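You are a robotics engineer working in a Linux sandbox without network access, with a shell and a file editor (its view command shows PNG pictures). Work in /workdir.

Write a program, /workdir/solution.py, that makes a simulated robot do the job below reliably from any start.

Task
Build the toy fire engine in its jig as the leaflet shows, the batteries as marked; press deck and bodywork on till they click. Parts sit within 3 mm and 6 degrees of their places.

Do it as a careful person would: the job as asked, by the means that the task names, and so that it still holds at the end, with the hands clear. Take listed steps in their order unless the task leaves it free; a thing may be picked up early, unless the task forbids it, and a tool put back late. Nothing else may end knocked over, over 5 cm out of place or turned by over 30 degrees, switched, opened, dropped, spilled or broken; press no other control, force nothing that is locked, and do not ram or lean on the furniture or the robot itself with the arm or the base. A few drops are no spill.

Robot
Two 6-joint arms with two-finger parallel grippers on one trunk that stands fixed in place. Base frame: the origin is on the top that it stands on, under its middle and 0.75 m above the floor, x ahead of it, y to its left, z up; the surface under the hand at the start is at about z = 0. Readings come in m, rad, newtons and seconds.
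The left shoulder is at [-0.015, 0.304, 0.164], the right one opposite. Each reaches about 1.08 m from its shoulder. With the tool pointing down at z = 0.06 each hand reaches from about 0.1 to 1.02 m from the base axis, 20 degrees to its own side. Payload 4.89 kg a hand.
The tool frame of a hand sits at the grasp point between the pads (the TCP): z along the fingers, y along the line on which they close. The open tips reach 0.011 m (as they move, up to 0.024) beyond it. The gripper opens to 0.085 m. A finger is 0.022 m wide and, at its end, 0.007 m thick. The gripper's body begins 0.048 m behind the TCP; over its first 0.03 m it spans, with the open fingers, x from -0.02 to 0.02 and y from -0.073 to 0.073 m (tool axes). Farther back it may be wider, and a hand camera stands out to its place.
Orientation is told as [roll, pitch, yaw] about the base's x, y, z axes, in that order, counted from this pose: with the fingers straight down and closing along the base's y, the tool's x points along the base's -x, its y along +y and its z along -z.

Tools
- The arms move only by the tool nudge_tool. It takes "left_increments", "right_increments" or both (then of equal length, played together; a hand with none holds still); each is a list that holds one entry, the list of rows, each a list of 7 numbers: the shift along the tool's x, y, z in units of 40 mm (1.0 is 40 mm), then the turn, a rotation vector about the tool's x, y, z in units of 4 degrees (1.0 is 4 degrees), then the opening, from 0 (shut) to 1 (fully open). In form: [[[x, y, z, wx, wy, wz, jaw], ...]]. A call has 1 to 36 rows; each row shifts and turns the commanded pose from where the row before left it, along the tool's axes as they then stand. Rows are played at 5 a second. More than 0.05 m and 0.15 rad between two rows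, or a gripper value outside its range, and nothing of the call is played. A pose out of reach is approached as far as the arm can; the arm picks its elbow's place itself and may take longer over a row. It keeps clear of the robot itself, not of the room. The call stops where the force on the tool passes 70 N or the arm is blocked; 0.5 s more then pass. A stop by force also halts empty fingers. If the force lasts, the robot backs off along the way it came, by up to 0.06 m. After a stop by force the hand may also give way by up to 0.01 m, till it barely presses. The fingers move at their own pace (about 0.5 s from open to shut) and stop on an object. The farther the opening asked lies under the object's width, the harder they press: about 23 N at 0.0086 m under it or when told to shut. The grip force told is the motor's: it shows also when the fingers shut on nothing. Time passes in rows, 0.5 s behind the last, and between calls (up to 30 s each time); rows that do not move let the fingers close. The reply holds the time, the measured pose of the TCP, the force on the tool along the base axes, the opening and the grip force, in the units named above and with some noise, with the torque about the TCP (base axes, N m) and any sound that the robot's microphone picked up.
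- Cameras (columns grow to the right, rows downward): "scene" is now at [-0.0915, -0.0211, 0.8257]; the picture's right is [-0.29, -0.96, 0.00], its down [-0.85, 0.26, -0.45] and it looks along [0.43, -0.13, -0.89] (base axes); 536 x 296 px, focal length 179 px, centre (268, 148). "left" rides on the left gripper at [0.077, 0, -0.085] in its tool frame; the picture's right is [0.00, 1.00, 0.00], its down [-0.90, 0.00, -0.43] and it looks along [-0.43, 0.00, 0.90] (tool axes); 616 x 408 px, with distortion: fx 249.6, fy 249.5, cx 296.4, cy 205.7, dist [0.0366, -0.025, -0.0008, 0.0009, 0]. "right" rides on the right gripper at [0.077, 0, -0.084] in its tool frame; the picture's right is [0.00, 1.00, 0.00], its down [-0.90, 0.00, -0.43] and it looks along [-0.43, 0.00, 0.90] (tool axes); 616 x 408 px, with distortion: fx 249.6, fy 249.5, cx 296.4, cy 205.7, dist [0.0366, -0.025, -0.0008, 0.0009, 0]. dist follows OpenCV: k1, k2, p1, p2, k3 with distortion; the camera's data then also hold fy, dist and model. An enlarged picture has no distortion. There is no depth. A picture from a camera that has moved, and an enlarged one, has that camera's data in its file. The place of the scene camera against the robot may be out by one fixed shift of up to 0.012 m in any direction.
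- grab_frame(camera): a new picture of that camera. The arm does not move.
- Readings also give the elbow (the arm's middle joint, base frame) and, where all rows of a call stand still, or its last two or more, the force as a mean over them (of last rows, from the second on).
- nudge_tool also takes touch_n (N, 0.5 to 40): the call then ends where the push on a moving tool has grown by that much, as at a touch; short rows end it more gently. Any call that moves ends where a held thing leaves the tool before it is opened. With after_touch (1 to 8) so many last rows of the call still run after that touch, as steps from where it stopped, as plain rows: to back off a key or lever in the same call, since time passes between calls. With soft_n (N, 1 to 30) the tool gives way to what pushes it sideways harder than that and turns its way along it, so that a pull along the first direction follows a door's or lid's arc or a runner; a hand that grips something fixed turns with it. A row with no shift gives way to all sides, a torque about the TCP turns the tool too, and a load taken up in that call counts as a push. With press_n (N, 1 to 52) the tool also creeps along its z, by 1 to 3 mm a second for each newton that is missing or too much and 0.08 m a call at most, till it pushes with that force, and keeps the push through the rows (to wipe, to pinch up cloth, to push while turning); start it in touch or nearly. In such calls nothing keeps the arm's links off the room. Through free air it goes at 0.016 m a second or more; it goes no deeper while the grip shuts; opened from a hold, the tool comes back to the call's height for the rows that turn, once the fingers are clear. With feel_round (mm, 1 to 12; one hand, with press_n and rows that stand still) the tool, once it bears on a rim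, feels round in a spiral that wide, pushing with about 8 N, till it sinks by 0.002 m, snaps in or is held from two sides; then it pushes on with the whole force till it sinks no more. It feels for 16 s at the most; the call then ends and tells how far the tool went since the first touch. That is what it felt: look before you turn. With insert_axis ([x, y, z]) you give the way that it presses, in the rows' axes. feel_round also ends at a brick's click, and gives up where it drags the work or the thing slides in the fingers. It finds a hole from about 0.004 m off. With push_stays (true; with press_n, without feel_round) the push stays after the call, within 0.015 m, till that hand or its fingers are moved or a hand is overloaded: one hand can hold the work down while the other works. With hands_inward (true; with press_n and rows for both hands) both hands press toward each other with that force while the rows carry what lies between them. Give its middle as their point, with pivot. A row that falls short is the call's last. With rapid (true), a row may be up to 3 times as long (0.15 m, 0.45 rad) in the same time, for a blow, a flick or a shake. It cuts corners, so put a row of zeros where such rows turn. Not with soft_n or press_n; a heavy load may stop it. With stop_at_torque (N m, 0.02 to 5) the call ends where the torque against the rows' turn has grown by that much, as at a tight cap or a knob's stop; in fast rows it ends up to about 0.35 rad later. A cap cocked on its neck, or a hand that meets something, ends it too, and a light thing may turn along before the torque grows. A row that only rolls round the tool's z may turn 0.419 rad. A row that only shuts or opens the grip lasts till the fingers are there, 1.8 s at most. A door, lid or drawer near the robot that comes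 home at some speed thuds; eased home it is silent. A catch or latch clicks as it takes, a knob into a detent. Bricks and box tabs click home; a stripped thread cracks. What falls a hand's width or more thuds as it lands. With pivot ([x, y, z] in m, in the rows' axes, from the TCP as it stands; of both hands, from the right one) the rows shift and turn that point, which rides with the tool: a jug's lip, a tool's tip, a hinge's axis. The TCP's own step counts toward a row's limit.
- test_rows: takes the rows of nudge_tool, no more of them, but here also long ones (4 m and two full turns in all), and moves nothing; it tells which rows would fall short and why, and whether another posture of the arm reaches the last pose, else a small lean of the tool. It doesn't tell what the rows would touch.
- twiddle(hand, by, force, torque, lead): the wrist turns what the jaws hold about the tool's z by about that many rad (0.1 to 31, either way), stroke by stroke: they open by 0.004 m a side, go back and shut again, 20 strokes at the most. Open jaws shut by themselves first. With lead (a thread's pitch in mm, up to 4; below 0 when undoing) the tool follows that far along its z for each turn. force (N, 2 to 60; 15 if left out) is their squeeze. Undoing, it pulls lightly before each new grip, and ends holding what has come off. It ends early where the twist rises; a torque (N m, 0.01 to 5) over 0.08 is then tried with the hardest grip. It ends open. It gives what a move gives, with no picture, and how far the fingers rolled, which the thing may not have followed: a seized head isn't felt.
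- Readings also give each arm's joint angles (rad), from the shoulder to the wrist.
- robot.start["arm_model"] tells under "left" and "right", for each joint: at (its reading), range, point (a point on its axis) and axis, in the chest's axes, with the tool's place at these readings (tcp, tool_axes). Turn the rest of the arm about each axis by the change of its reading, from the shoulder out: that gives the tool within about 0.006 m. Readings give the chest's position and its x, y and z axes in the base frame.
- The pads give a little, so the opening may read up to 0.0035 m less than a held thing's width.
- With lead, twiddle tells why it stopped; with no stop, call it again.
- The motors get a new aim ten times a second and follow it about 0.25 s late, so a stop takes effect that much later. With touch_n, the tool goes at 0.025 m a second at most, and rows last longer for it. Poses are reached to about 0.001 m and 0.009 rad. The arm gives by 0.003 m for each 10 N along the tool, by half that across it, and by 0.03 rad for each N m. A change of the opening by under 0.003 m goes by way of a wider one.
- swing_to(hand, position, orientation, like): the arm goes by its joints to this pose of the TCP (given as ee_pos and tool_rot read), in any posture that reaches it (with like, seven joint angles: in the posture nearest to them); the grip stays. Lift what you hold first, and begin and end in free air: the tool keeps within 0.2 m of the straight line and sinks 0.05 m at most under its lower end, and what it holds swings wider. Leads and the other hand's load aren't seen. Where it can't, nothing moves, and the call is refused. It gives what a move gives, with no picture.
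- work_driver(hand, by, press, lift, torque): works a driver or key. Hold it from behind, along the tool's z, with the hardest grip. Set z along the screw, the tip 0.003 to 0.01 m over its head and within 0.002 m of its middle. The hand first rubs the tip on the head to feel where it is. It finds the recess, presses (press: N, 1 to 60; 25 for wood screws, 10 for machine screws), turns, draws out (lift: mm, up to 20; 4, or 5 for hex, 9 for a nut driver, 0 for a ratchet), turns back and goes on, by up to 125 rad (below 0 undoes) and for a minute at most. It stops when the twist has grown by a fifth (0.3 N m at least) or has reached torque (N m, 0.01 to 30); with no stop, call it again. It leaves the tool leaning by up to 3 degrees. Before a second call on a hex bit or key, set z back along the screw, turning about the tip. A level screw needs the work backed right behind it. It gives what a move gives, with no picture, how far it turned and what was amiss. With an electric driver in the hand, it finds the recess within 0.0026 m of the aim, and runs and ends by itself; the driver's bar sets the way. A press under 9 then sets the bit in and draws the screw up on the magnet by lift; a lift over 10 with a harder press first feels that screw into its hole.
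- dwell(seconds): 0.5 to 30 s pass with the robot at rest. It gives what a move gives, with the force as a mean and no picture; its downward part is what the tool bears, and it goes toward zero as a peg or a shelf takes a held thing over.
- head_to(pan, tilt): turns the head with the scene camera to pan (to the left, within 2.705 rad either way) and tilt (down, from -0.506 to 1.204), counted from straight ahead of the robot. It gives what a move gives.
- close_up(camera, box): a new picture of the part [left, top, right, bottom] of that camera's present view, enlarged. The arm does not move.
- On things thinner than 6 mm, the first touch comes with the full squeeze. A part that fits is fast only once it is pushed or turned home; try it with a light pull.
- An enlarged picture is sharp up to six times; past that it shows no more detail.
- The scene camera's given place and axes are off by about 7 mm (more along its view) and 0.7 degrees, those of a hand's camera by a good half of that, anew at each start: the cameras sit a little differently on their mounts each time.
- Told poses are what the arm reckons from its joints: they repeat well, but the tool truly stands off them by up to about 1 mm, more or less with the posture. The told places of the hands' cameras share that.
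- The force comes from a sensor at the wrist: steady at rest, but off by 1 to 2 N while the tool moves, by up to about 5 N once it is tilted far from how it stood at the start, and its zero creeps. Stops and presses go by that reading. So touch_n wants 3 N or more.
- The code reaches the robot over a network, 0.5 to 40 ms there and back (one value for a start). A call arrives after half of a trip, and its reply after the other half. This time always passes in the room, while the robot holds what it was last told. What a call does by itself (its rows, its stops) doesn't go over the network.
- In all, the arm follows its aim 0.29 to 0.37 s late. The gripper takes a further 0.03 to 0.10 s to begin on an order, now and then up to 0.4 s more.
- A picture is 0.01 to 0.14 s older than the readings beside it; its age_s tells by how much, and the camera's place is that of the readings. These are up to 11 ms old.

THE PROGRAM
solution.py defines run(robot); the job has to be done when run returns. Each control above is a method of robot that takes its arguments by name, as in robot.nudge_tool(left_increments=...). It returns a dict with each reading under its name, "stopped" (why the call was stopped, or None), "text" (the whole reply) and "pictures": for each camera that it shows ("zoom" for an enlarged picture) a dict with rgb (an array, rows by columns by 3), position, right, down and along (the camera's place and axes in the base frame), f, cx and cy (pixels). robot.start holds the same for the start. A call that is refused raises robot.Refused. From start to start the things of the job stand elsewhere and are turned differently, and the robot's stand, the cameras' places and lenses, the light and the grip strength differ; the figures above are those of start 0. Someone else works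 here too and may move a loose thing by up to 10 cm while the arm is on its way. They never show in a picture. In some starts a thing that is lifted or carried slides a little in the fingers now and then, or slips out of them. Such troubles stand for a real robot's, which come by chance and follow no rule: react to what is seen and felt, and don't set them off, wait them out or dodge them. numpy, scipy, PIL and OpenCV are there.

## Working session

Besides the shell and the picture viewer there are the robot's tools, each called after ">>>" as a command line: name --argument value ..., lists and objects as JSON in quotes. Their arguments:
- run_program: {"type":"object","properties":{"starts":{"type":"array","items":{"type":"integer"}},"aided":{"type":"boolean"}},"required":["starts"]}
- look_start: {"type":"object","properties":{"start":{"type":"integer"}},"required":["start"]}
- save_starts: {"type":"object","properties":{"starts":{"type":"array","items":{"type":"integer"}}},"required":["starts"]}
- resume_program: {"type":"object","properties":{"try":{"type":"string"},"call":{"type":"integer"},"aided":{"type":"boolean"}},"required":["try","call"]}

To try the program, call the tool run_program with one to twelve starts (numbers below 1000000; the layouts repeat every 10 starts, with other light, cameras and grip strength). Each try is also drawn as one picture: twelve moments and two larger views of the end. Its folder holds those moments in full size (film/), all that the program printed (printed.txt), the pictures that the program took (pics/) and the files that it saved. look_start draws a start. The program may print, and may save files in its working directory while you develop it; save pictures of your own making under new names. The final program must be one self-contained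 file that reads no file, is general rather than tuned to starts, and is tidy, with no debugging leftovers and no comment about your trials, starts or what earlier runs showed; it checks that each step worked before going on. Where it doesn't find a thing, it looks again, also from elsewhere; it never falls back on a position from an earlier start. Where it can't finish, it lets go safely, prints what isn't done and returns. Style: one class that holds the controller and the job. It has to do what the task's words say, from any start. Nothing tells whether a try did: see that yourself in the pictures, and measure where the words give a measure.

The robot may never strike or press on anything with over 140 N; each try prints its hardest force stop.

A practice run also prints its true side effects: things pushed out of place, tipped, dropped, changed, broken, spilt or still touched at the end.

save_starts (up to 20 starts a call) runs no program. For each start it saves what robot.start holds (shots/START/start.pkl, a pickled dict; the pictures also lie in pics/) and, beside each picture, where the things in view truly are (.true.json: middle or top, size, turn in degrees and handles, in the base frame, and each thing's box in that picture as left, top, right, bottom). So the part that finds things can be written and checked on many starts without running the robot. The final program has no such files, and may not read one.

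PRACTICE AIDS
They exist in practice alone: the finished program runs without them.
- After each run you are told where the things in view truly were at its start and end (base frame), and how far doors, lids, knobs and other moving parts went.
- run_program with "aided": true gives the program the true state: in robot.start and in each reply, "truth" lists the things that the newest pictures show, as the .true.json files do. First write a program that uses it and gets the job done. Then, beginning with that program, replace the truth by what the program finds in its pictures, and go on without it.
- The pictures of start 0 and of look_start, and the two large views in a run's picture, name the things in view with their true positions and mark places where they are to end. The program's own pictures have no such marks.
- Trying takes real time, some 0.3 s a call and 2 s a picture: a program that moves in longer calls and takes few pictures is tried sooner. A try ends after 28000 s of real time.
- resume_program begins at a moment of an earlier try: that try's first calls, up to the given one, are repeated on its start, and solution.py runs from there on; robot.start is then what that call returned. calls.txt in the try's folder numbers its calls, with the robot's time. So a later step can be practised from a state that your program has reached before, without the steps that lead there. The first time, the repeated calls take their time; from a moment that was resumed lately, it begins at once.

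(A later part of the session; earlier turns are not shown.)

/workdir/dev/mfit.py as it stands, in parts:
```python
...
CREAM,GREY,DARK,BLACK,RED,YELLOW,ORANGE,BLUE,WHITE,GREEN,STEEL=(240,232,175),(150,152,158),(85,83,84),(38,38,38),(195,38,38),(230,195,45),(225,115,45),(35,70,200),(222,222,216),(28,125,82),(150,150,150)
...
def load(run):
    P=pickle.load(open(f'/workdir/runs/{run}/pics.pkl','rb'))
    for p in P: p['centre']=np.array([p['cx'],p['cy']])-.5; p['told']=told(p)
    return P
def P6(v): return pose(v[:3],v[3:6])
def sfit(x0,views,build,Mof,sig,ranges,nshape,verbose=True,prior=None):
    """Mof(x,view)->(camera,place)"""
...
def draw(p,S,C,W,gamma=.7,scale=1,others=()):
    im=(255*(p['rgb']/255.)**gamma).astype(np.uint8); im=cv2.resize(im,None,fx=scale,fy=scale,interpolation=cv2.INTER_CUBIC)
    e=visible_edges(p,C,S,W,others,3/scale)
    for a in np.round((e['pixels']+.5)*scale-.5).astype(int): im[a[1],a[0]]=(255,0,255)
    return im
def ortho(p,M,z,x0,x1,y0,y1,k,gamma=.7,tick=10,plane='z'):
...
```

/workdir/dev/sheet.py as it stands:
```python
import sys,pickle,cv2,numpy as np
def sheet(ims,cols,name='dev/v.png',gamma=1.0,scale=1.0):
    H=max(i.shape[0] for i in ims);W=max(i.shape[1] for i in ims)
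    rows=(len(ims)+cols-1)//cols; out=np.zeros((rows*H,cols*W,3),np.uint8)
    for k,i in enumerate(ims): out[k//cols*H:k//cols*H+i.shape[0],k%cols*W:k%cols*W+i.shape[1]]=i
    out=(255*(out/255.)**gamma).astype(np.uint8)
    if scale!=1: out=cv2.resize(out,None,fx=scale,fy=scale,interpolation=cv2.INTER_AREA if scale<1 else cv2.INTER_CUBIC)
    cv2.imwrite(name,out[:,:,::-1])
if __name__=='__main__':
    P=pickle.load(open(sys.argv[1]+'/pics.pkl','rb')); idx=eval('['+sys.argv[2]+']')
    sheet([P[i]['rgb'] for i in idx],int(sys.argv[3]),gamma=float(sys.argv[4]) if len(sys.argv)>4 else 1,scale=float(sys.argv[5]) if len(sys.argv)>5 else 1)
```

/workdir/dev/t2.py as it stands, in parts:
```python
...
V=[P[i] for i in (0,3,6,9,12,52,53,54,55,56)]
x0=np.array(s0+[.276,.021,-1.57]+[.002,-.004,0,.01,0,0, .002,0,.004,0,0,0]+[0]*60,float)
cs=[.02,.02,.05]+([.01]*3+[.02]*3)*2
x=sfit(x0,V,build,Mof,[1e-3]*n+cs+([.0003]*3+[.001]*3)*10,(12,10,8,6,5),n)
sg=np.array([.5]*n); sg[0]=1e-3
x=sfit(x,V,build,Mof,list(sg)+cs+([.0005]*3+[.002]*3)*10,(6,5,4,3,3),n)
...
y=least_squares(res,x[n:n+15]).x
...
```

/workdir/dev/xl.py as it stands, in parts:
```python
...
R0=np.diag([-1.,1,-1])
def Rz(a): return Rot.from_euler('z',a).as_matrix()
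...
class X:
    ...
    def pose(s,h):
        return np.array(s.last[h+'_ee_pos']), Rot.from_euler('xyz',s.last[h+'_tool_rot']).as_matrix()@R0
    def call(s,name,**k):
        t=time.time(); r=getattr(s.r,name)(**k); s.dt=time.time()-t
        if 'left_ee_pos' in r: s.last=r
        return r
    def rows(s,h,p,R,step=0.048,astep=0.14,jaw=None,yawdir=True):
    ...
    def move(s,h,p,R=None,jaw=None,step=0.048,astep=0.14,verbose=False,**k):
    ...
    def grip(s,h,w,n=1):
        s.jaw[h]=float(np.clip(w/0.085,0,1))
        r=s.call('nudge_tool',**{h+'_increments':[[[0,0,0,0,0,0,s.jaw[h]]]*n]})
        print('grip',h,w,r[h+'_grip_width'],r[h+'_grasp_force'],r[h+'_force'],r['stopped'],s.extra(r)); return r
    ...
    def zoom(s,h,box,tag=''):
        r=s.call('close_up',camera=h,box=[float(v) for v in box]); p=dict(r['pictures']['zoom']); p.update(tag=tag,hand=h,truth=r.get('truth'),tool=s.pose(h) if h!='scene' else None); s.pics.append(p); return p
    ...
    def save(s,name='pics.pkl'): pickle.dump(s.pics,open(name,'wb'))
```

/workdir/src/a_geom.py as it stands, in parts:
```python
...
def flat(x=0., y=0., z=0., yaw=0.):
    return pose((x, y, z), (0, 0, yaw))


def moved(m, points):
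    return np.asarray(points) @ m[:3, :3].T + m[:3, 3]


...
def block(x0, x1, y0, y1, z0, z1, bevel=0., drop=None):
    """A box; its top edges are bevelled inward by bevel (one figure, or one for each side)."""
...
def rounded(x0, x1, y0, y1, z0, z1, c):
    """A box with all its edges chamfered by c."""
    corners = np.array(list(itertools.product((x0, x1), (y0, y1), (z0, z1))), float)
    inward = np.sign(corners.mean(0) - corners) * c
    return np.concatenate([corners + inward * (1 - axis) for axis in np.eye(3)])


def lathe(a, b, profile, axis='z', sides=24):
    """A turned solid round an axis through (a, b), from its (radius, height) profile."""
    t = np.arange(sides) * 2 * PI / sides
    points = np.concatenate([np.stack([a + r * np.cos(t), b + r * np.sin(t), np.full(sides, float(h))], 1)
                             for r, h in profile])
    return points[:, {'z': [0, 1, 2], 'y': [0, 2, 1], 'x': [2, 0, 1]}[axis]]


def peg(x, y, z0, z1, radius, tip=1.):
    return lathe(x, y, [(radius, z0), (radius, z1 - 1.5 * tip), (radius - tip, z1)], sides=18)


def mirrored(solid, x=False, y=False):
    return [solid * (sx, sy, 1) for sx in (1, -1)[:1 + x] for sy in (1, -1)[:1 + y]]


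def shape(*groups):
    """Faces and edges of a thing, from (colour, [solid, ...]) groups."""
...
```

View /workdir/dev/v.png

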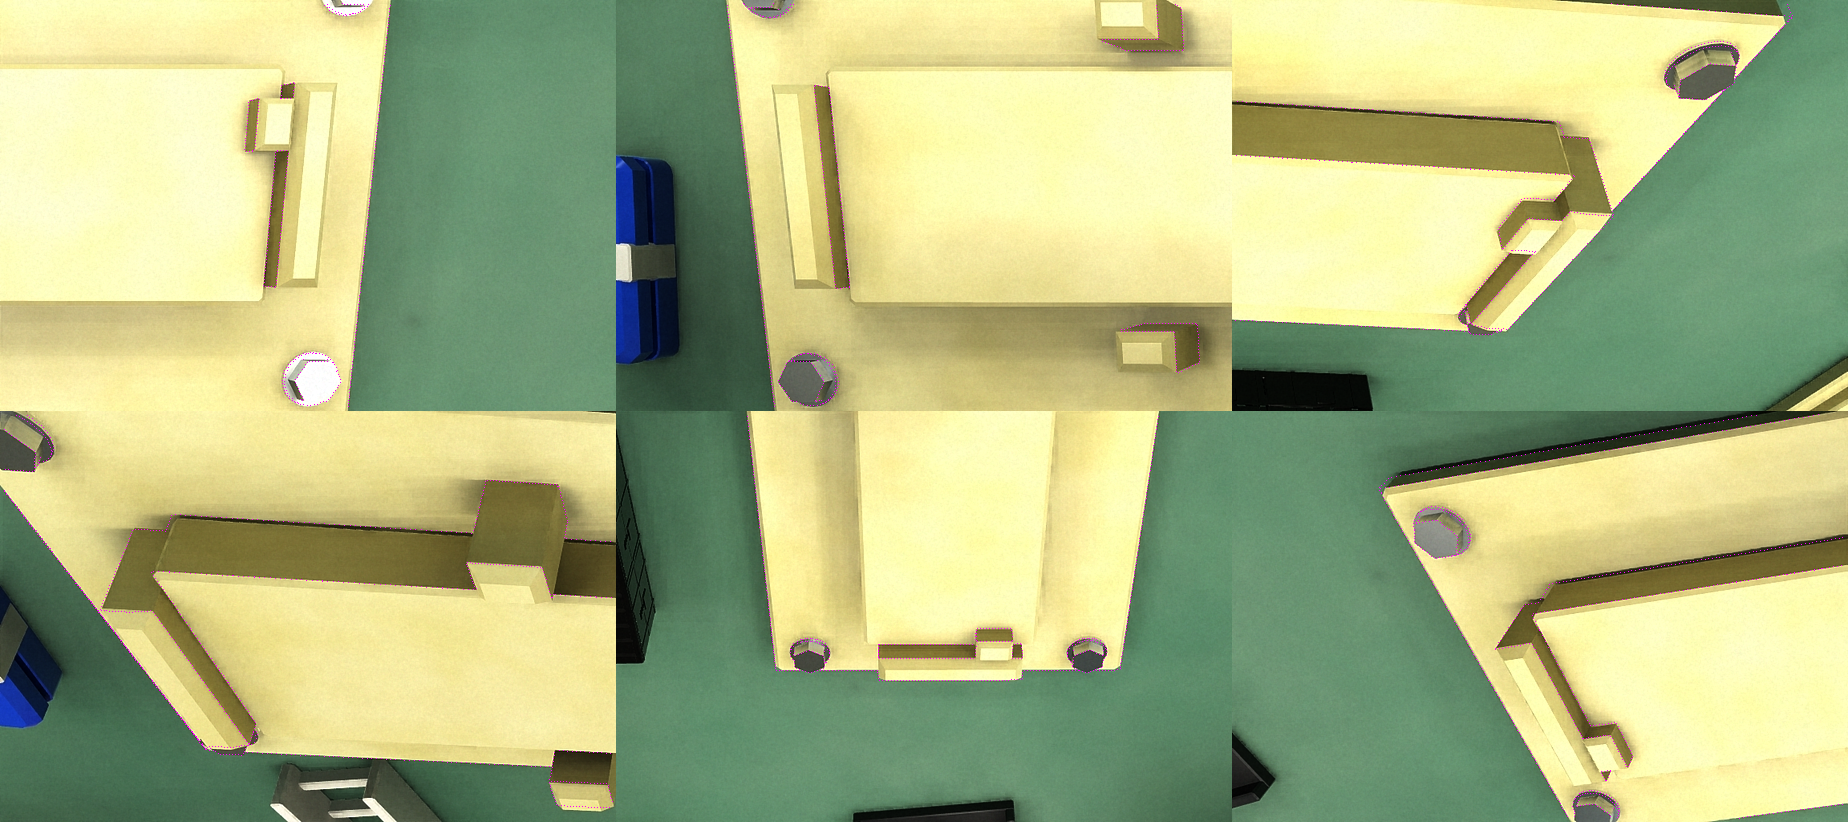

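```bash
cd /workdir; sed -i 's/D=dict(L=156,.*/D=dict(L=158,W=52,H=7,bl=130,bw=24,bh=21,g1=-12,g2=68,gl=6,gy0=28.6,gy1=37,gh=28,e0=130.6,e1=139,ew=20,eh=28,k0=-131,k1=-124,ky0=-17,ky1=-7,kh=27,bx=148,by=42,c=1.5,c2=1,gb=3,gd=3,eb=1.5,br=6,hr=5,hh=4.5)/; s/sg\[0\]=1e-3/sg[0]=1e-3; sg[[names.index(k) for k in ("c2","gb","gd","eb")]]=1e-3/; s/\[.002,-.004,0,.01,0,0, .002,0,.004,0,0,0\]/[.002,-.005,-.005,.007,0.002,0, .003,0,.0,-.003,0,0.002]/; /^sheet/d' dev/t2.py; python3 dev/t2.py
cat > dev/t3.py <<'E'
import sys; sys.path.insert(0,'dev')
from mfit import *
P=load('005_start3'); y=pickle.load(open('dev/cal5.pkl','rb'))
cam=lambda p:p['told']@P6(y[3:9] if p['hand']=='right' else y[9:15])
W=flat(.262,.386,0,np.radians(-82))
M=lambda i:inv(cam(P[i]))@W
a=ortho(P[63],M(63),4,-138,-38,-32,32,8,.5); b=ortho(P[65],M(65),4,38,138,-32,32,8,.5)
c=ortho(P[64],M(64),4,-50,50,-32,32,8,.5)
sheet([a,b,c,cv2.resize((255*(P[67]['rgb']/255.)**.45).astype(np.uint8),(770,512))],2)
print([moved(inv(W),cam(P[i])[:3,3]) for i in (63,67,71,75)])
E
python3 dev/t3.py
```

```text
med|res| [0.22, 0.16, 0.25, 0.1, 0.24, 0.23, 0.14, 0.24, 0.12, 0.28]
med|res| [0.14, 0.08, 0.11, 0.07, 0.17, 0.18, 0.08, 0.12, 0.07, 0.18]
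med|res| [0.23, 0.18, 0.27, 0.08, 0.3, 0.12, 0.1, 0.13, 0.08, 0.2, 0.33, 0.25, 0.12, 0.16, 0.26, 0.26, 0.1, 0.05, 0.2, 0.23]
[ 2.75430e+02  1.96000e+01 -1.57167e+03  1.80000e+00 -4.78000e+00
 -5.68000e+00  6.38000e+00  1.63000e+00  8.90000e-01  2.80000e+00
  2.70000e-01  8.00000e-02 -4.11000e+00  1.42000e+00  2.53000e+00]
[[-1.07  0.66  0.79  0.4  -0.08  0.09]
 [-0.    0.15 -0.81  0.14 -0.29 -0.36]
 [ 0.16  0.35  0.64 -0.08  0.02  0.12]
 [ 0.21  0.55  0.11  0.27 -0.57  0.09]
 [-0.34  0.88 -0.01 -0.04 -0.11  0.07]
 [-0.43 -0.79  0.41 -0.45  0.33  0.14]
 [ 0.18 -0.28 -0.4  -0.01 -0.    0.06]
 [ 0.54 -0.26  0.35 -0.08 -0.02 -0.04]
 [ 0.32 -0.42  0.15 -0.25 -0.11  0.19]
 [ 0.42 -0.84 -0.01 -0.46  0.03 -0.34]]
{'L': 158.0, 'W': 52.08, 'H': 7.17, 'bl': 130.5, 'bw': 24.26, 'bh': 21.08, 'g1': -12.07, 'g2': 67.93, 'gl': 6.02, 'gy0': 28.66, 'gy1': 37.13, 'gh': 28.17, 'e0': 131.16, 'e1': 137.54, 'ew': 20.18, 'eh': 27.4, 'k0': -130.5, 'k1': -123.78, 'ky0': -17.07, 'ky1': -6.87, 'kh': 28.27, 'bx': 148.05, 'by': 41.0, 'c': 1.55, 'c2': 1.0, 'gb': 3.0, 'gd': 3.0, 'eb': 1.5, 'br': 5.79, 'hr': 5.08, 'hh': 4.03}
[array([-1.19633181e-03,  1.60614207e-04,  2.55975859e-01]), array([0.00311043, 0.20395618, 0.17679553]), array([ 0.03140824, -0.03492822,  0.19319292]), array([ 0.20108756, -0.00382287,  0.21146402])]
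```

View /workdir/dev/v.png

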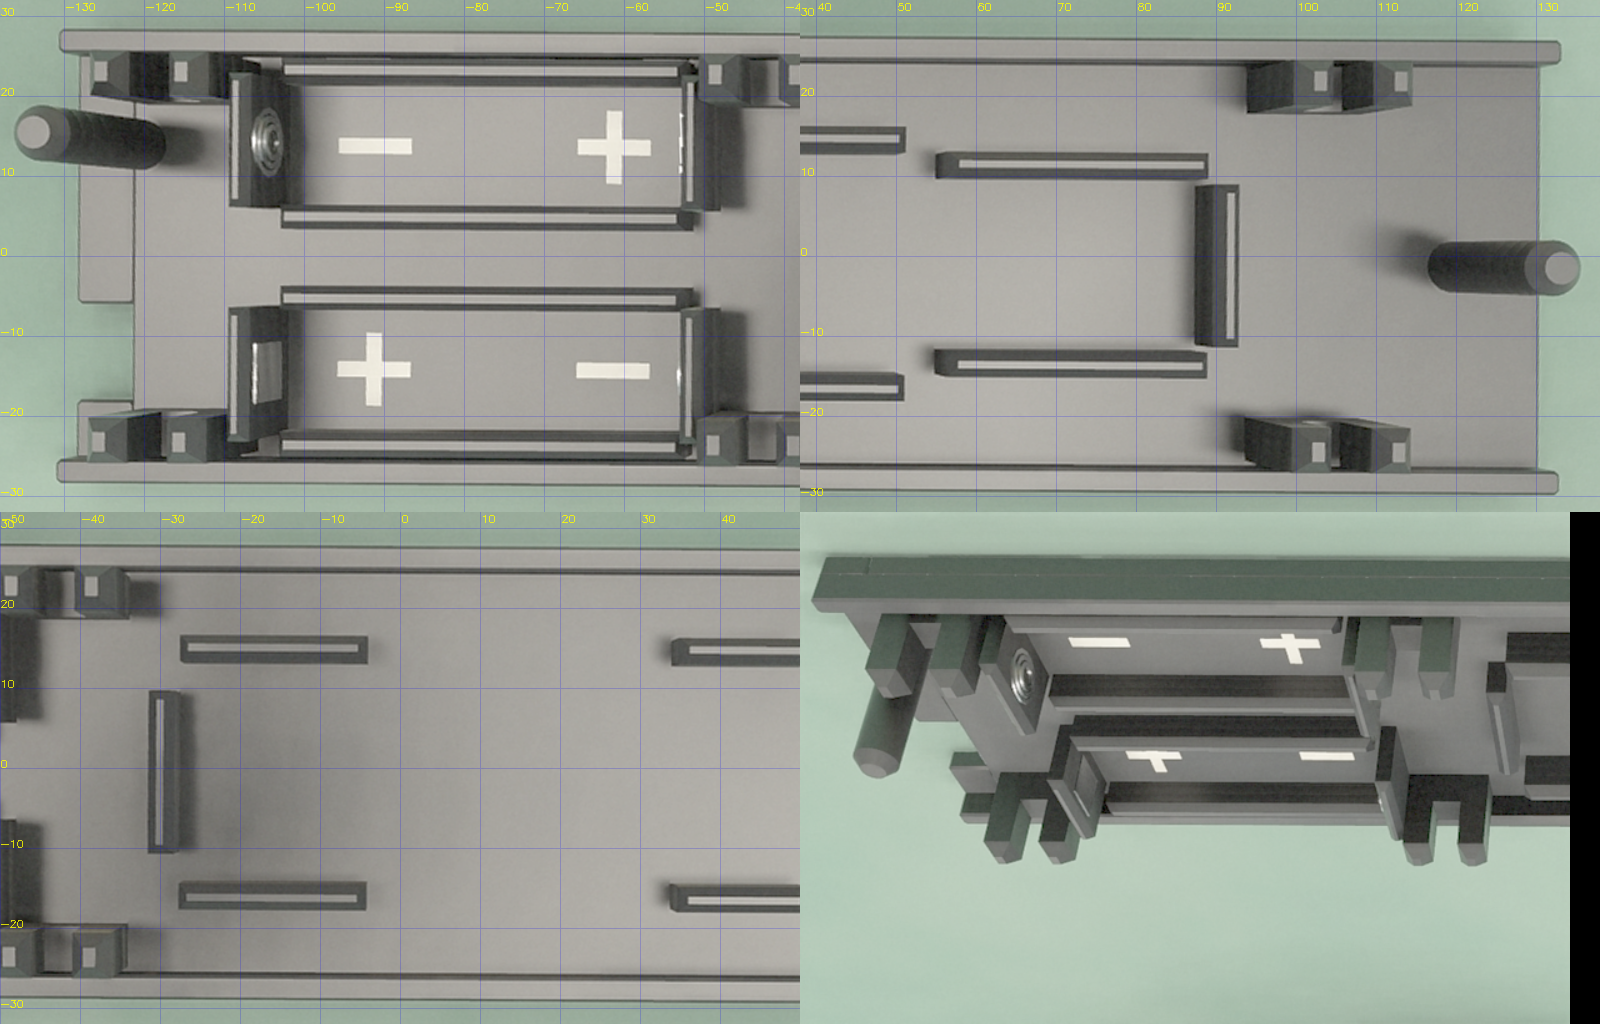

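```bash
cd /workdir; cat > dev/t4.py <<'E'
import sys; sys.path.insert(0,'dev')
from mfit import *
P=load('005_start3'); y5=pickle.load(open('dev/cal5.pkl','rb'))
cam=lambda p:p['told']@P6(y5[3:9] if p['hand']=='right' else y5[9:15])
def run(name,idx,groups,W0,D,build_,fixed=(),show=None,gamma=.6):
    names=list(D); n=len(names)
    def build(x):
        globals().update(zip(names,x)); return build_()
    V=[P[i] for i in idx]
    for p,g in zip(V,groups): p['g']=g
    def Mof(x,p):
        x=x[n:]; return cam(p)@P6(x[3+6*p['g']:9+6*p['g']]),flat(x[0],x[1],0,x[2])
    G=max(groups)+1
    x0=np.array(list(D.values())+[W0[0],W0[1],np.radians(W0[2])]+[0]*6*G,float)
    vs=([.0004]*3+[.001]*3)*G; sg=[1e-3 if k in fixed else 1. for k in names]
    x=sfit(x0,V,build,Mof,[1e-3]*n+[.003,.003,.02]+vs,(14,10,8),n,False)
    x=sfit(x,V,build,Mof,sg+[.003,.003,.02]+vs,(12,10,8,6,5,4,3,3),n,prior=x0)
    print(name,dict(zip(names,np.round(x[:n],2).tolist())),np.round((x-x0)[n:n+3]*[1000,1000,57.3],2))
    S=shape(*build(x))
    return [draw(P[i],S,*Mof(x,P[i]),gamma) for i in (show or idx)]
def chassis():
    S=[block(-123,L,-25,25,0,fl),block(-L,-123,-6,25,0,fl),block(-L,-123,-25,-18,0,fl)]+mirrored(block(-L,L,rw,W,0,rh),y=True)
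    for a in(a0,a1,a2):
        S+=mirrored(block(a-fo,a+fo,f0,f1,fl,fb),y=True)
        S+=mirrored(block(a-fo,a-fi,f0,f1,fl,fh,(.5,2.5,1.5,1.5),fd),y=True)+mirrored(block(a+fi,a+fo,f0,f1,fl,fh,(2.5,.5,1.5,1.5),fd),y=True)
    S+=[peg(p0,py,fl,30,pr),peg(p1,0,fl,30,pr)]
    for s in(1,-1):
        S+=mirrored(block(bx-bs,bx+bs,by+s*bi,by+s*bo,fl,bh),y=True)
        S+=mirrored(block(bx+s*ei,bx+s*eo,by-ew,by+ew,fl,eh),y=True)
    S+=[block(g0-3,g0,-10,10,fl,gh),block(g1,g1+3,-10,10,fl,gh)]
    S+=mirrored(block(-28,-5,gw,gw+3,fl,gh),y=True)+mirrored(block(32,48,gw,gw+3,fl,gh),y=True)+mirrored(block(53,86,gn,gn+3,fl,gh),y=True)
    K=[]
    for s in(1,-1):
        K+=[block(bx+s*15-4.5,bx+s*15+4.5,s*by-1,s*by+1,fl,fl+.1),block(bx-s*15-4.5,bx-s*15+4.5,s*by-1,s*by+1,fl,fl+.1),block(bx+s*15-1,bx+s*15+1,s*by-4.5,s*by+4.5,fl,fl+.1)]
    return [(DARK,S),(WHITE,K)]
out=[]
which=sys.argv[1:]
if 'c' in which: out+=run('chassis',[62,63,64,65,66,67,68,69,74,75,76,77],[0]*4+[1]*4+[2]*4,(.262,.386,-82.3),dict(L=130,W=28,fl=3,rw=25,rh=8,a0=-114,a1=-42,a2=100,fo=7,fi=2,f0=19,f1=25,fb=9,fh=21,fd=3,p0=-122,py=14,p1=119,pr=3,bx=-78,bs=25,by=14,bi=7.6,bo=10,bh=9,ei=25.6,eo=27.6,ew=8,eh=15,g0=-28,g1=87,gh=10,gw=13.5,gn=10.5),chassis,('L',),[63,65,67,69,75,77])
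def deck():
    S=[block(x0,x1,-W,W,0,h),block(c0,c1,-cw,cw,h,ch,1.5),peg(t0,0,h,th,3.),peg(t1,0,h,th,3.)]+mirrored(peg(rx,ry,h,35,2.5),y=True)+mirrored(peg(sx,sy,ch,sh,2.5),y=True)
    return [(GREY,S),(BLACK,[lathe(hx,hy,[(3.2,h),(3.2,h+.1)])])]
if 'd' in which: out+=run('deck',[37,38,39,40,41,42],[0]*3+[1]*3,(.223,-.346,-106),dict(x0=-133,x1=133,W=28,h=18,c0=74,c1=130,cw=26,ch=24,t0=-53,t1=47,th=26,rx=-114,ry=14.5,sx=92,sy=11,sh=30,hx=-125,hy=14),deck,('x0',),[38,39,40,41,42,37],1)
def tank(): return [(RED,[block(-L,L,-W,W,0,h,c),peg(p0,0,h,ph,2.5),peg(p1,0,h,ph,2.5)]),(WHITE,[block(r0,r1,-rw,rw,h,rh)])]
if 't' in which: out+=run('tank',[27,28,29,30],[0,1,2,3],(.428,-.225,-79),dict(L=71,W=28,h=44,c=1,p0=-59,p1=-42,ph=51,r0=56,r1=62,rw=12,rh=58),tank,('c',),[27,28,30],1)
def cab(): return [(RED,[block(x0,x1,-W,W,0,h,c)]+mirrored(peg(px,py,h,ph,2.5),y=True))]
if 'b' in which: out+=run('cab',[33,34,35,36],[0,1,2,3],(.479,-.456,-49),dict(x0=-31,x1=30,W=28,h=52,c=1.5,px=12,py=13,ph=58.5),cab,('c',),[33,34,35],1)
def turn(): return [(YELLOW,[lathe(0,0,[(r,0),(r,h-.8),(r-.8,h)],sides=32),peg(p0,0,h,ph,2.5),peg(p1,0,h,ph,2.5),block(b0,b1,-bw,bw,h,bh,.8)])]
if 'u' in which: out+=run('turntable',[15,16,17],[0,1,2],(.192,-.033,-40),dict(r=19,h=12,p0=-7,p1=8,ph=19,b0=-19,b1=-15.5,bw=9,bh=24),turn,(),None,1)
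def ladder(): return [(WHITE,[block(-L,x1,-W,W,0,h)]+mirrored(block(x1,L,wi,W,0,rh),y=True)+[block(r0+k*dr-rr,r0+k*dr+rr,-wi,wi,z0,z1) for k in range(10)]),(DARK,[lathe(a,0,[(hr,h),(hr,h+.1)]) for a in (h0,h1)])]
if 'l' in which: out+=run('ladder',[21,22,23,24,25,26],[0,0,1,1,2,2],(.42,-.1,-169),dict(L=82,x1=-51,W=13,h=12,wi=10,rh=12,r0=-38,dr=12.5,rr=1.5,z0=3,z1=6,hr=3,h0=-74,h1=-59),ladder,(),[22,24,25],1)
def bar(): return [(BLUE,[rounded(-W,W,-L,L,0,h0,1),rounded(-W,W,-L,L,h0,h,c)]),(WHITE,[block(-ww,ww,-wl,wl,h0,wh)])]
if 'g' in which: out+=run('bar',[18,19,20],[0,1,2],(.29,-.167,-95),dict(W=7,L=22,h0=8,h=15,c=2,ww=7.2,wl=4,wh=15.3),bar,(),None,1)
def reel(): return [(ORANGE,[lathe(0,0,[(r,0),(r,t)],sides=32),lathe(0,0,[(r,h-t),(r,h)],sides=32)]),((190,185,165),[lathe(0,0,[(ri,t),(ri,h-t)])]),(BLACK,[lathe(0,0,[(hr,h),(hr,h+.1)])])]
if 'r' in which: out+=run('reel',[31,32],[0,1],(.521,-.338,0),dict(r=13,t=2.5,h=20,ri=12.5,hr=3.2),reel,(),None,1)
def gear(): return [(BLACK,[block(x0,xs,-W,W,0,h,1),block(xs,x1,-w2,w2,0,h2,1)])]
if 'x' in which: out+=run('gear',[43,44,45],[0,1,2],(.376,.102,-89),dict(x0=-57,xs=20,x1=57,W=13,w2=10,h=21,h2=21),gear,('x0',),None,.6)
def seat(): return [((60,56,56),[rounded(-L,L,-W,W,0,h0,1),rounded(-L,L,-W,W,h0,h,2),rounded(-L,bx,-W,W,h-2,H,2)])]
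if 's' in which: out+=run('seat',[57,58,59],[0,1,2],(.085,.026,-8),dict(L=11,W=20,h0=9,h=15,bx=-4,H=33),seat,(),None,.6)
def axle(): return [(BLACK,mirrored(lathe(0,21.7,[(R-c,w0),(R,w0+c),(R,w1-c),(R-c,w1)],'y',32),y=True)),(WHITE,[lathe(0,21.7,[(sr,-sl),(sr,sl)],'y')]+mirrored(lathe(0,21.7,[(hr,w1),(hr,w1+.3)],'y'),y=True)),(STEEL,[lathe(0,21.7,[(ar,-w0),(ar,w0)],'y',18)])]
if 'a' in which: out+=run('axle',[60,61],[0,1],(.061,.125,77),dict(R=21.7,c=1,w0=29,w1=42,sr=5,sl=10,hr=13,ar=1.7),axle,(),None,.6)
sheet(out,4,scale=.75)
E
python3 dev/t4.py c d t b
```

```text
med|res| [0.39, 0.16, 0.22, 0.2, 0.7, 0.23, 0.3, 0.22, 0.73, 0.49, 0.59, 0.38]
chassis {'L': 130.0, 'W': 28.1, 'fl': 4.46, 'rw': 25.34, 'rh': 9.05, 'a0': -114.07, 'a1': -42.02, 'a2': 100.07, 'fo': 6.98, 'fi': 2.41, 'f0': 19.04, 'f1': 24.43, 'fb': 10.35, 'fh': 21.54, 'fd': 2.21, 'p0': -122.06, 'py': 13.99, 'p1': 119.08, 'pr': 3.13, 'bx': -77.55, 'bs': 25.01, 'by': 14.03, 'bi': 7.55, 'bo': 10.49, 'bh': 9.12, 'ei': 25.8, 'eo': 27.25, 'ew': 8.01, 'eh': 16.19, 'g0': -28.66, 'g1': 86.73, 'gh': 10.74, 'gw': 13.73, 'gn': 10.71} [-0.72 -0.25 -0.02]
med|res| [0.26, 0.21, 0.15, 0.23, 0.29, 0.31]
deck {'x0': -133.0, 'x1': 129.7, 'W': 28.13, 'h': 21.18, 'c0': 68.61, 'c1': 124.15, 'cw': 25.14, 'ch': 27.62, 't0': -54.88, 't1': 45.39, 'th': 28.56, 'rx': -113.46, 'ry': 14.59, 'sx': 85.76, 'sy': 11.02, 'sh': 32.73, 'hx': -125.19, 'hy': 14.01} [-1.09  0.31 -0.33]
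med|res| [0.21, 0.31, 0.31, 0.28]
tank {'L': 70.56, 'W': 27.9, 'h': 43.27, 'c': 1.0, 'p0': -58.76, 'p1': -40.75, 'ph': 50.32, 'r0': 53.76, 'r1': 59.69, 'rw': 12.91, 'rh': 57.16} [-0.06 -0.13 -0.29]
med|res| [0.09, 0.1, 0.14, 0.16]
cab {'x0': -31.54, 'x1': 30.34, 'W': 27.85, 'h': 51.59, 'c': 1.5, 'px': 12.27, 'py': 12.93, 'ph': 58.16} [ 0.2  -0.63 -0.23]
```

View /workdir/dev/v.png

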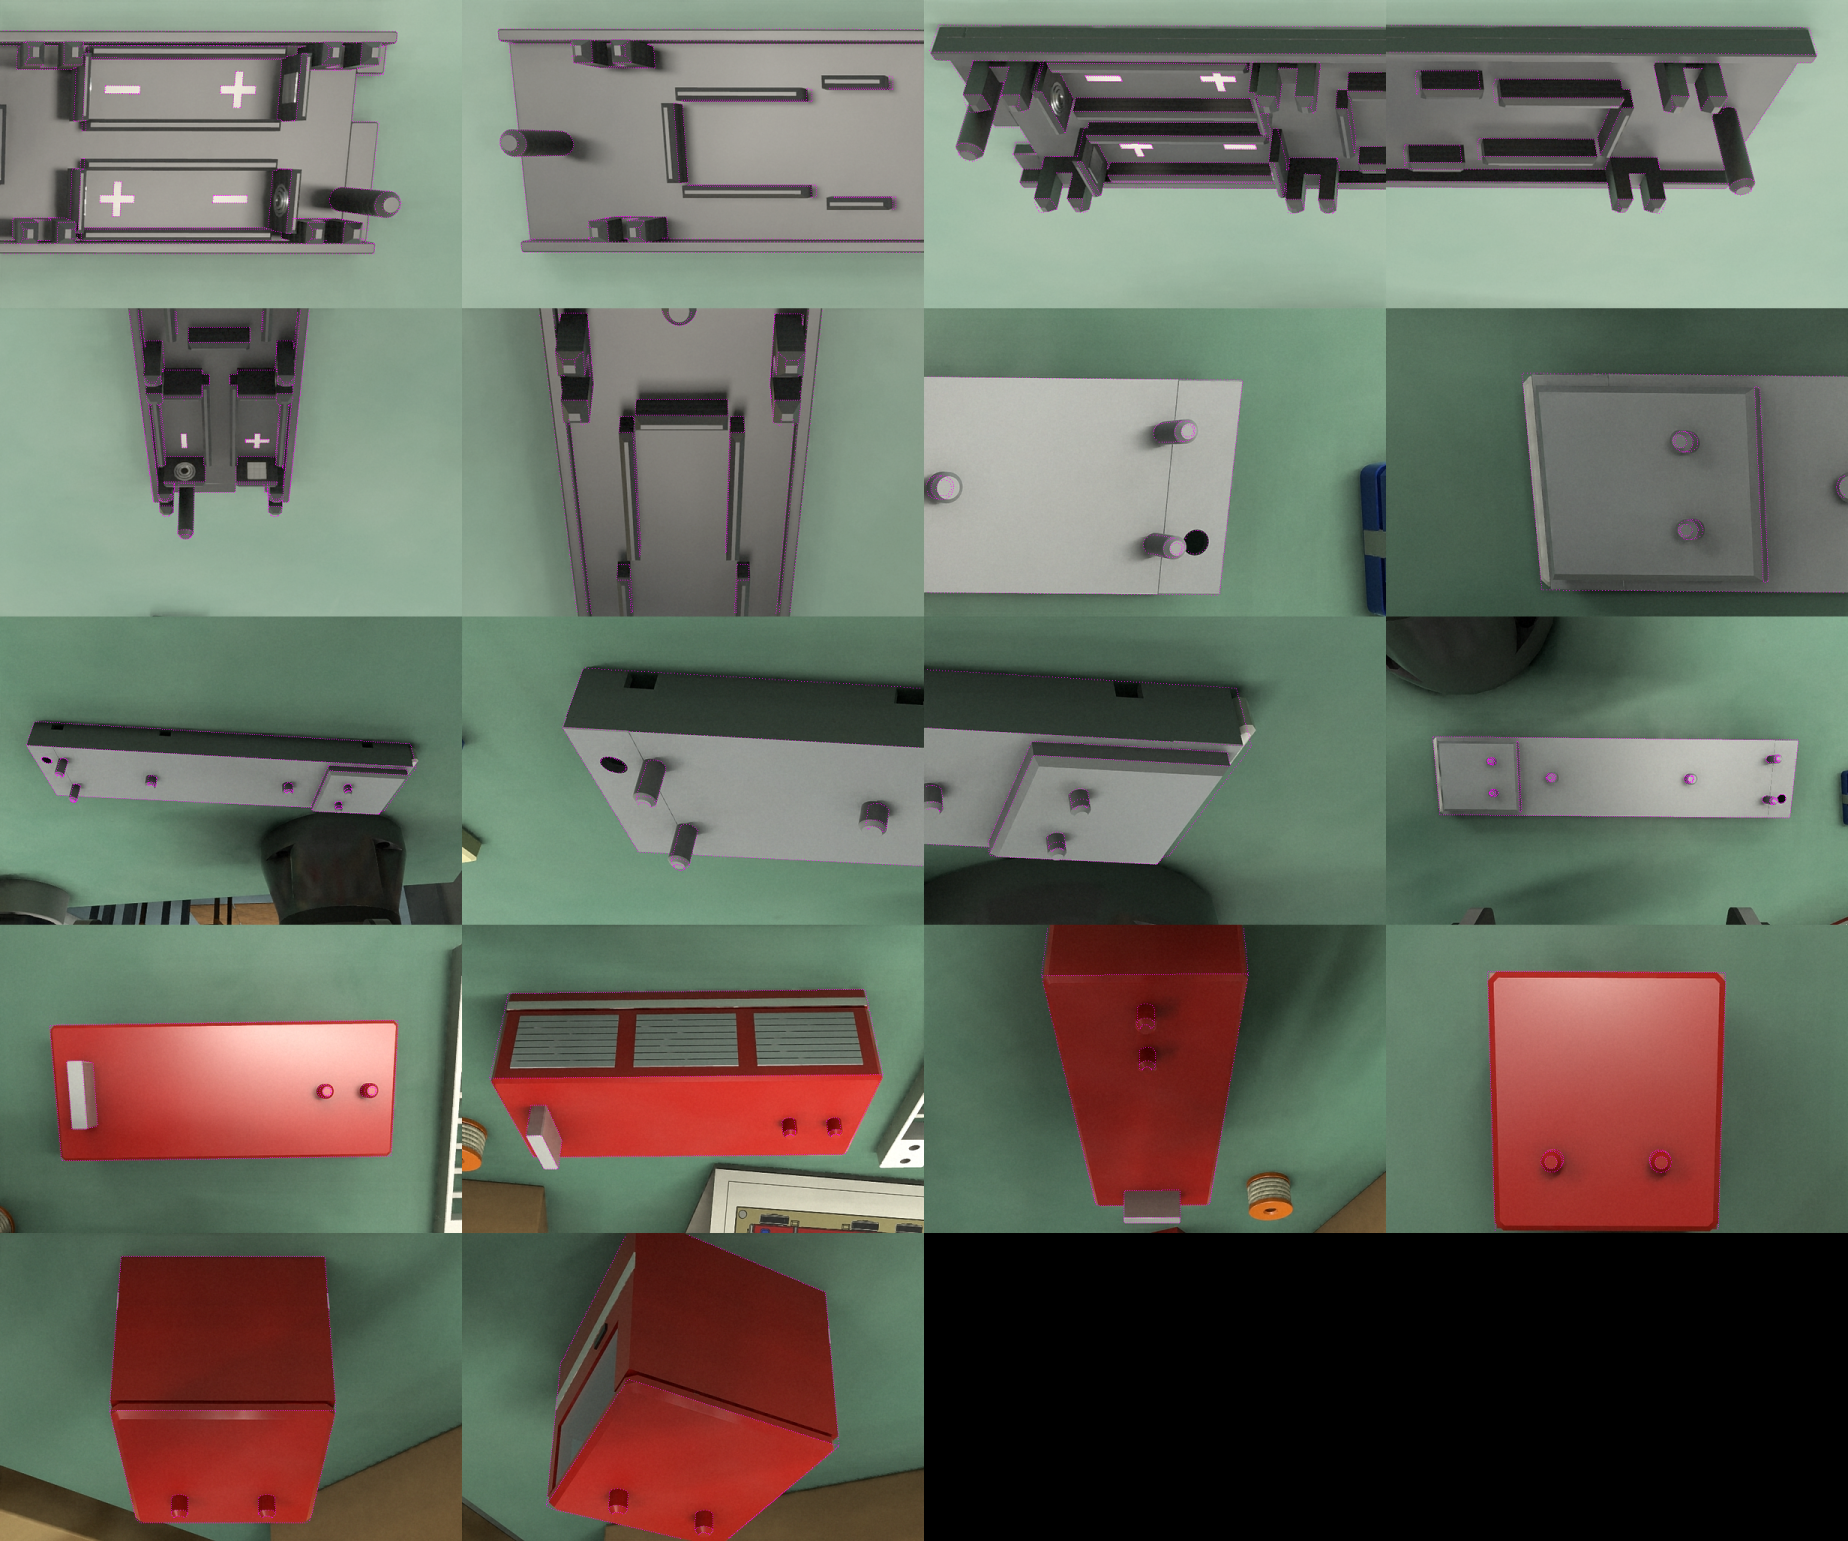

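```bash
cd /workdir; python3 dev/t4.py u l g r x s a; python3 - <<'E'
import cv2
i=cv2.imread('/workdir/dev/v.png'); cv2.imwrite('/workdir/dev/v.png',cv2.resize(i,None,fx=.85,fy=.85,interpolation=cv2.INTER_AREA))
E
```

```text
med|res| [0.25, 0.33, 0.5]
turntable {'r': 18.97, 'h': 13.66, 'p0': -5.74, 'p1': 8.74, 'ph': 20.59, 'b0': -17.95, 'b1': -14.54, 'bw': 7.97, 'bh': 23.75} [ 0.32 -0.28  0.67]
med|res| [0.21, 0.23, 0.3, 0.3, 0.14, 0.23]
ladder {'L': 81.64, 'x1': -50.64, 'W': 13.02, 'h': 11.48, 'wi': 9.83, 'rh': 11.27, 'r0': -39.7, 'dr': 12.94, 'rr': 1.56, 'z0': 0.18, 'z1': 3.43, 'hr': 2.98, 'h0': -73.75, 'h1': -58.77} [ 0.52 -0.6   0.1 ]
med|res| [0.16, 0.21, 0.75]
bar {'W': 6.95, 'L': 21.77, 'h0': 8.22, 'h': 16.01, 'c': 2.56, 'ww': 7.17, 'wl': 4.03, 'wh': 15.49} [-0.86 -0.3  -0.32]
med|res| [0.32, 0.33]
reel {'r': 13.03, 't': 2.41, 'h': 19.38, 'ri': 12.66, 'hr': 3.32} [-0.58 -0.11 -0.33]
med|res| [0.28, 0.31, 0.79]
gear {'x0': -57.0, 'xs': 21.01, 'x1': 57.1, 'W': 12.61, 'w2': 9.76, 'h': 21.81, 'h2': 21.57} [ 0.35 -0.45 -0.18]
med|res| [0.17, 0.16, 0.33]
seat {'L': 10.89, 'W': 19.78, 'h0': 9.4, 'h': 15.12, 'bx': -3.98, 'H': 33.69} [ 1.15 -0.14  0.04]
med|res| [0.13, 0.37]
axle {'R': 21.81, 'c': 2.05, 'w0': 29.0, 'w1': 42.68, 'sr': 5.49, 'sl': 10.02, 'hr': 13.05, 'ar': 1.37} [ 0.41 -0.5  -0.22]
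```

View /workdir/dev/v.png

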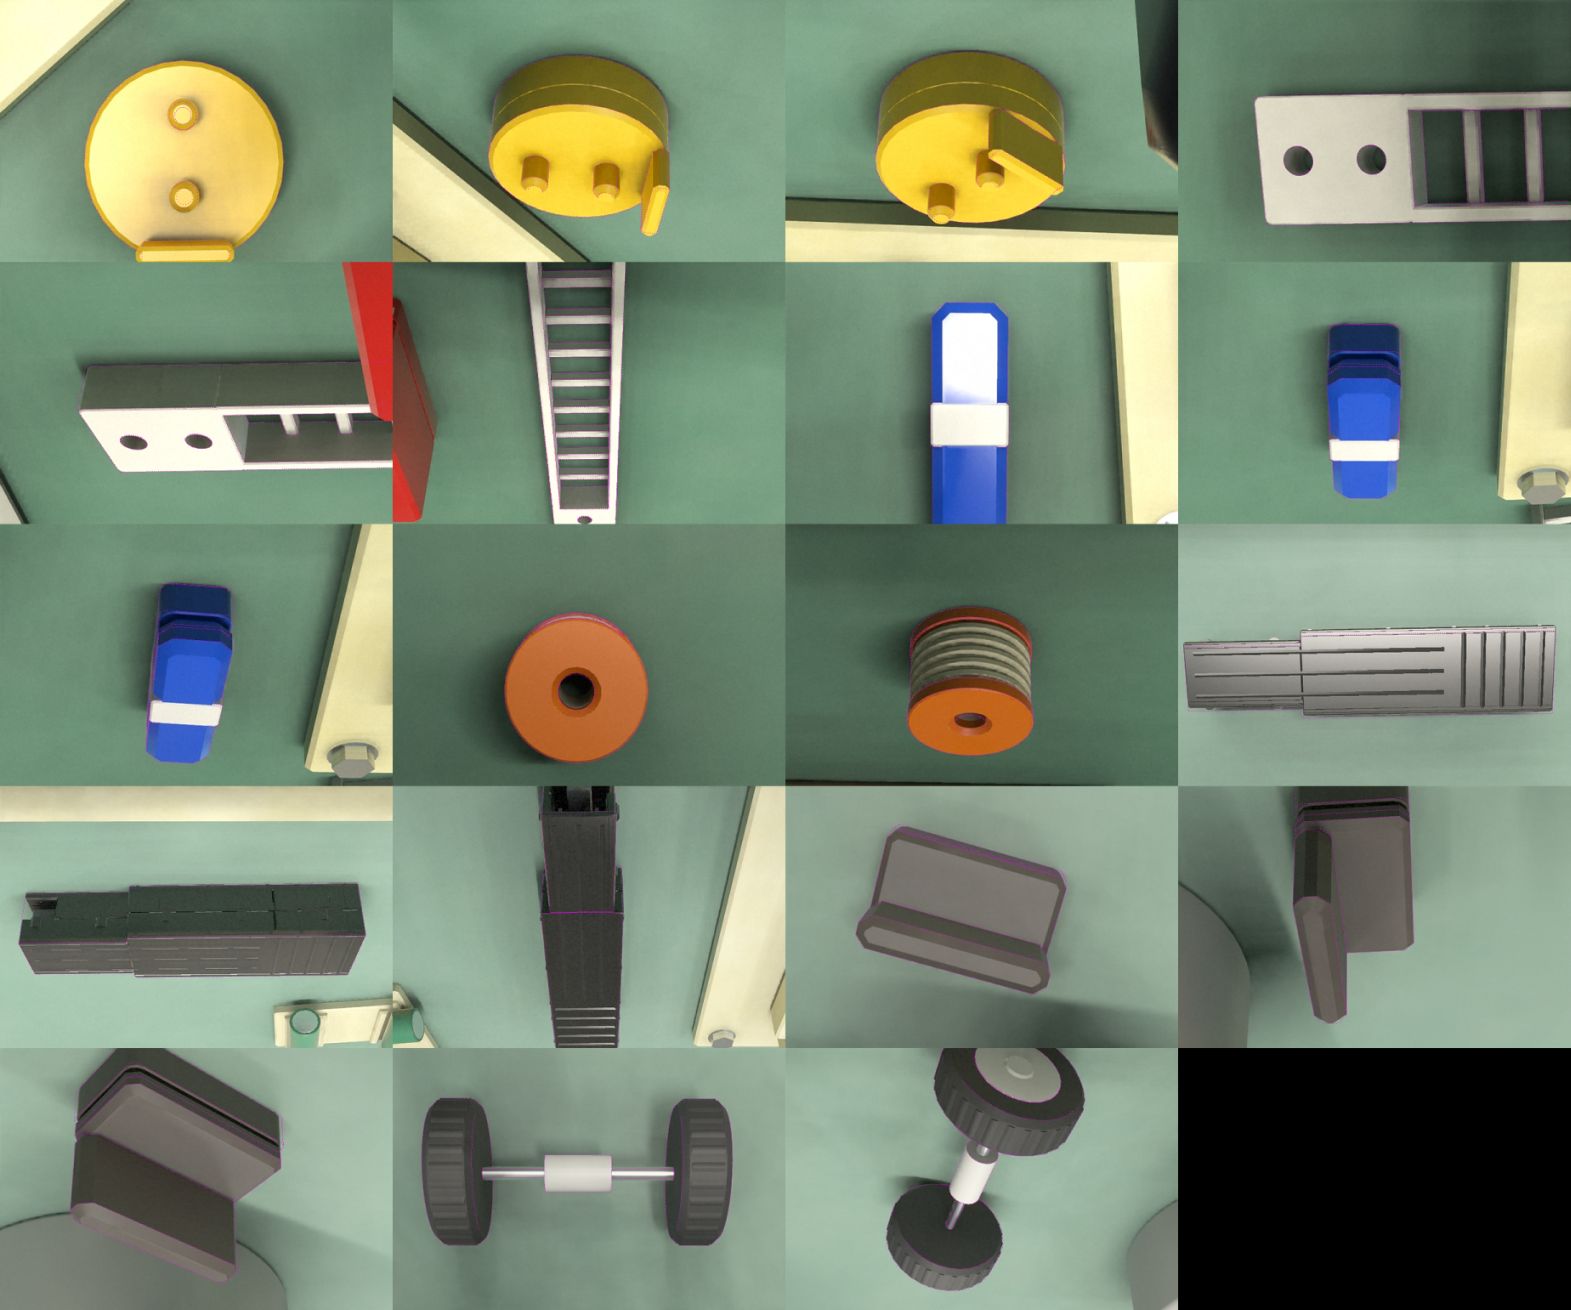

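```bash
cd /workdir; cat > dev/t5.py <<'E'
import sys; sys.path.insert(0,'dev')
from mfit import *
P=load('005_start3')
sheet([cv2.resize(P[i]['rgb'][::-1,::-1],None,fx=1.5,fy=1.5,interpolation=cv2.INTER_CUBIC) for i in (50,51)],2)
E
python3 dev/t5.py
```

```text
(no output)
```

View /workdir/dev/v.png

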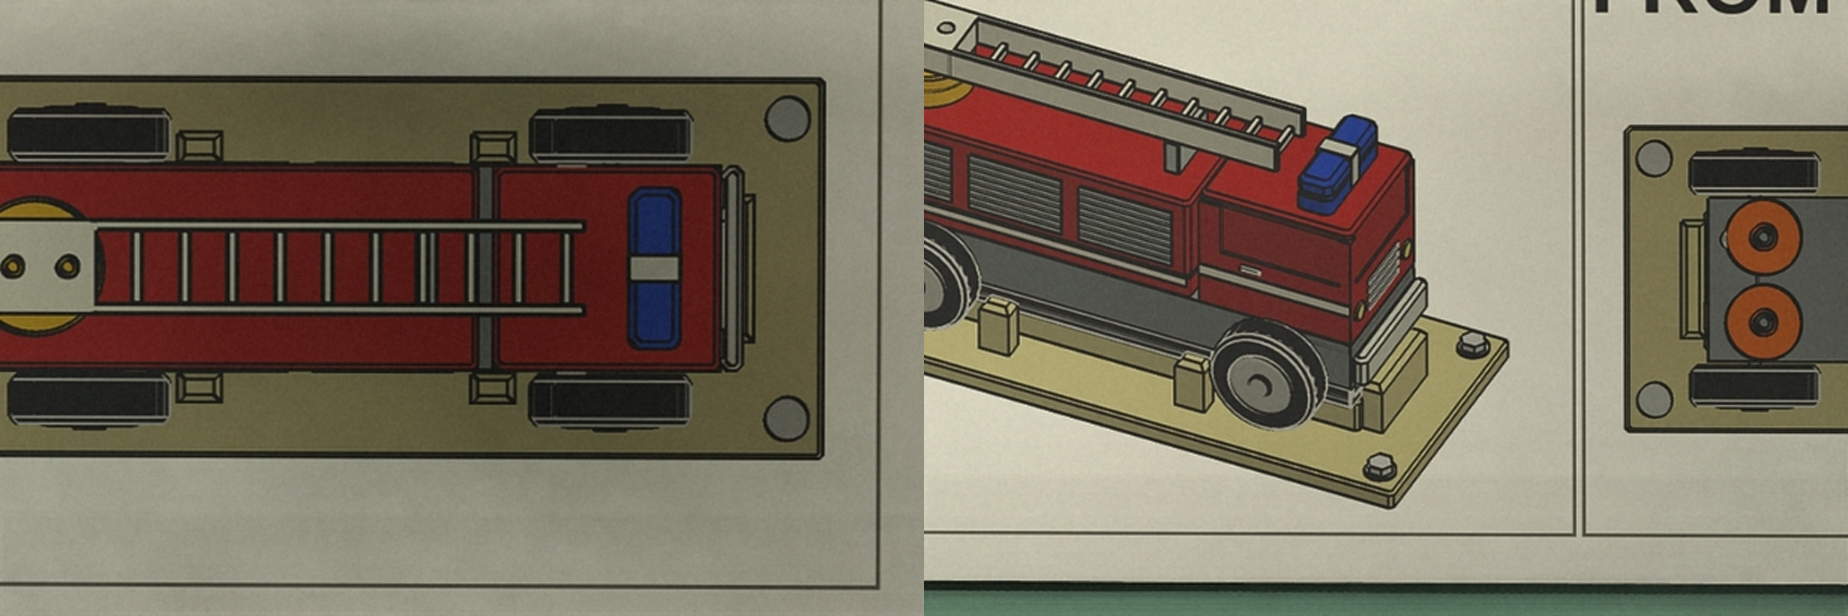

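```bash
cd /workdir
cat > solution.py <<'E'
import sys; sys.path.insert(0,'/workdir/dev')
from xl import *
def run(robot):
    x=X(robot); t0=time.time()
    x.move('left',[0.35,0.55,0.35],R0)
    x.move('right',[0.36,-0.42,0.25],R0)
    def test(h,path):
        p,R=x.pose(h); rows=[]
        for q,Q in path:
            q=np.array(q); rows.append([float(v) for v in [*(R.T@(q-p)/.04),*(Rot.from_matrix(R.T@Q).as_rotvec()/np.radians(4)),.6]]); p,R=q,Q
        return robot.test_rows(**{h+'_increments':[rows]})
    for yaw in (0,90,-90,170):
      for r in (.15,.17,.19,.21,.23,.25):
        Q=Rz(np.radians(yaw))@R0
        res=test('right',[([.36,-.42,.25],Rz(np.radians(yaw/2))@R0),([.36,-.42,.25],Q),([.06+r,-.42,.25],Q),([.06+r,-.42,.15],Q),([.06+r,-.42,.1],Q),([.06+r,-.42,.03],Q)])
        print(yaw,r,res['text'][:600])
    print(res.keys(),time.time()-t0)
    x.move('right',[0.12,-0.15,0.12],Rz(1.0)@R0)
    for w in (.085,.06,.04,.025,.012,0):
        x.grip('right',w,2); x.zoom('right',[110,170,470,408],'finger'); x.pics[-1]['w']=x.last['right_grip_width']
    for w in (0,.03,.056,.085):
        x.move('right',[0.13,-0.12,0.035],Rz(1.0)@R0,jaw=w/.085)
        r=x.move('right',[0.13,-0.12,0.0],step=.002,touch_n=3); print(r['text'][:0],r['right_ee_pos'],r['right_grip_width'])
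        r=x.call('dwell',seconds=.5); print(r['right_ee_pos'],r['right_force'])
    x.move('right',[0.13,-0.12,0.2],verbose=True)
    for i in range(4): r=x.call('dwell',seconds=.5); print(r['right_ee_pos'],r['right_tool_rot'])
    x.save()
E
```

```text
(no output)
```

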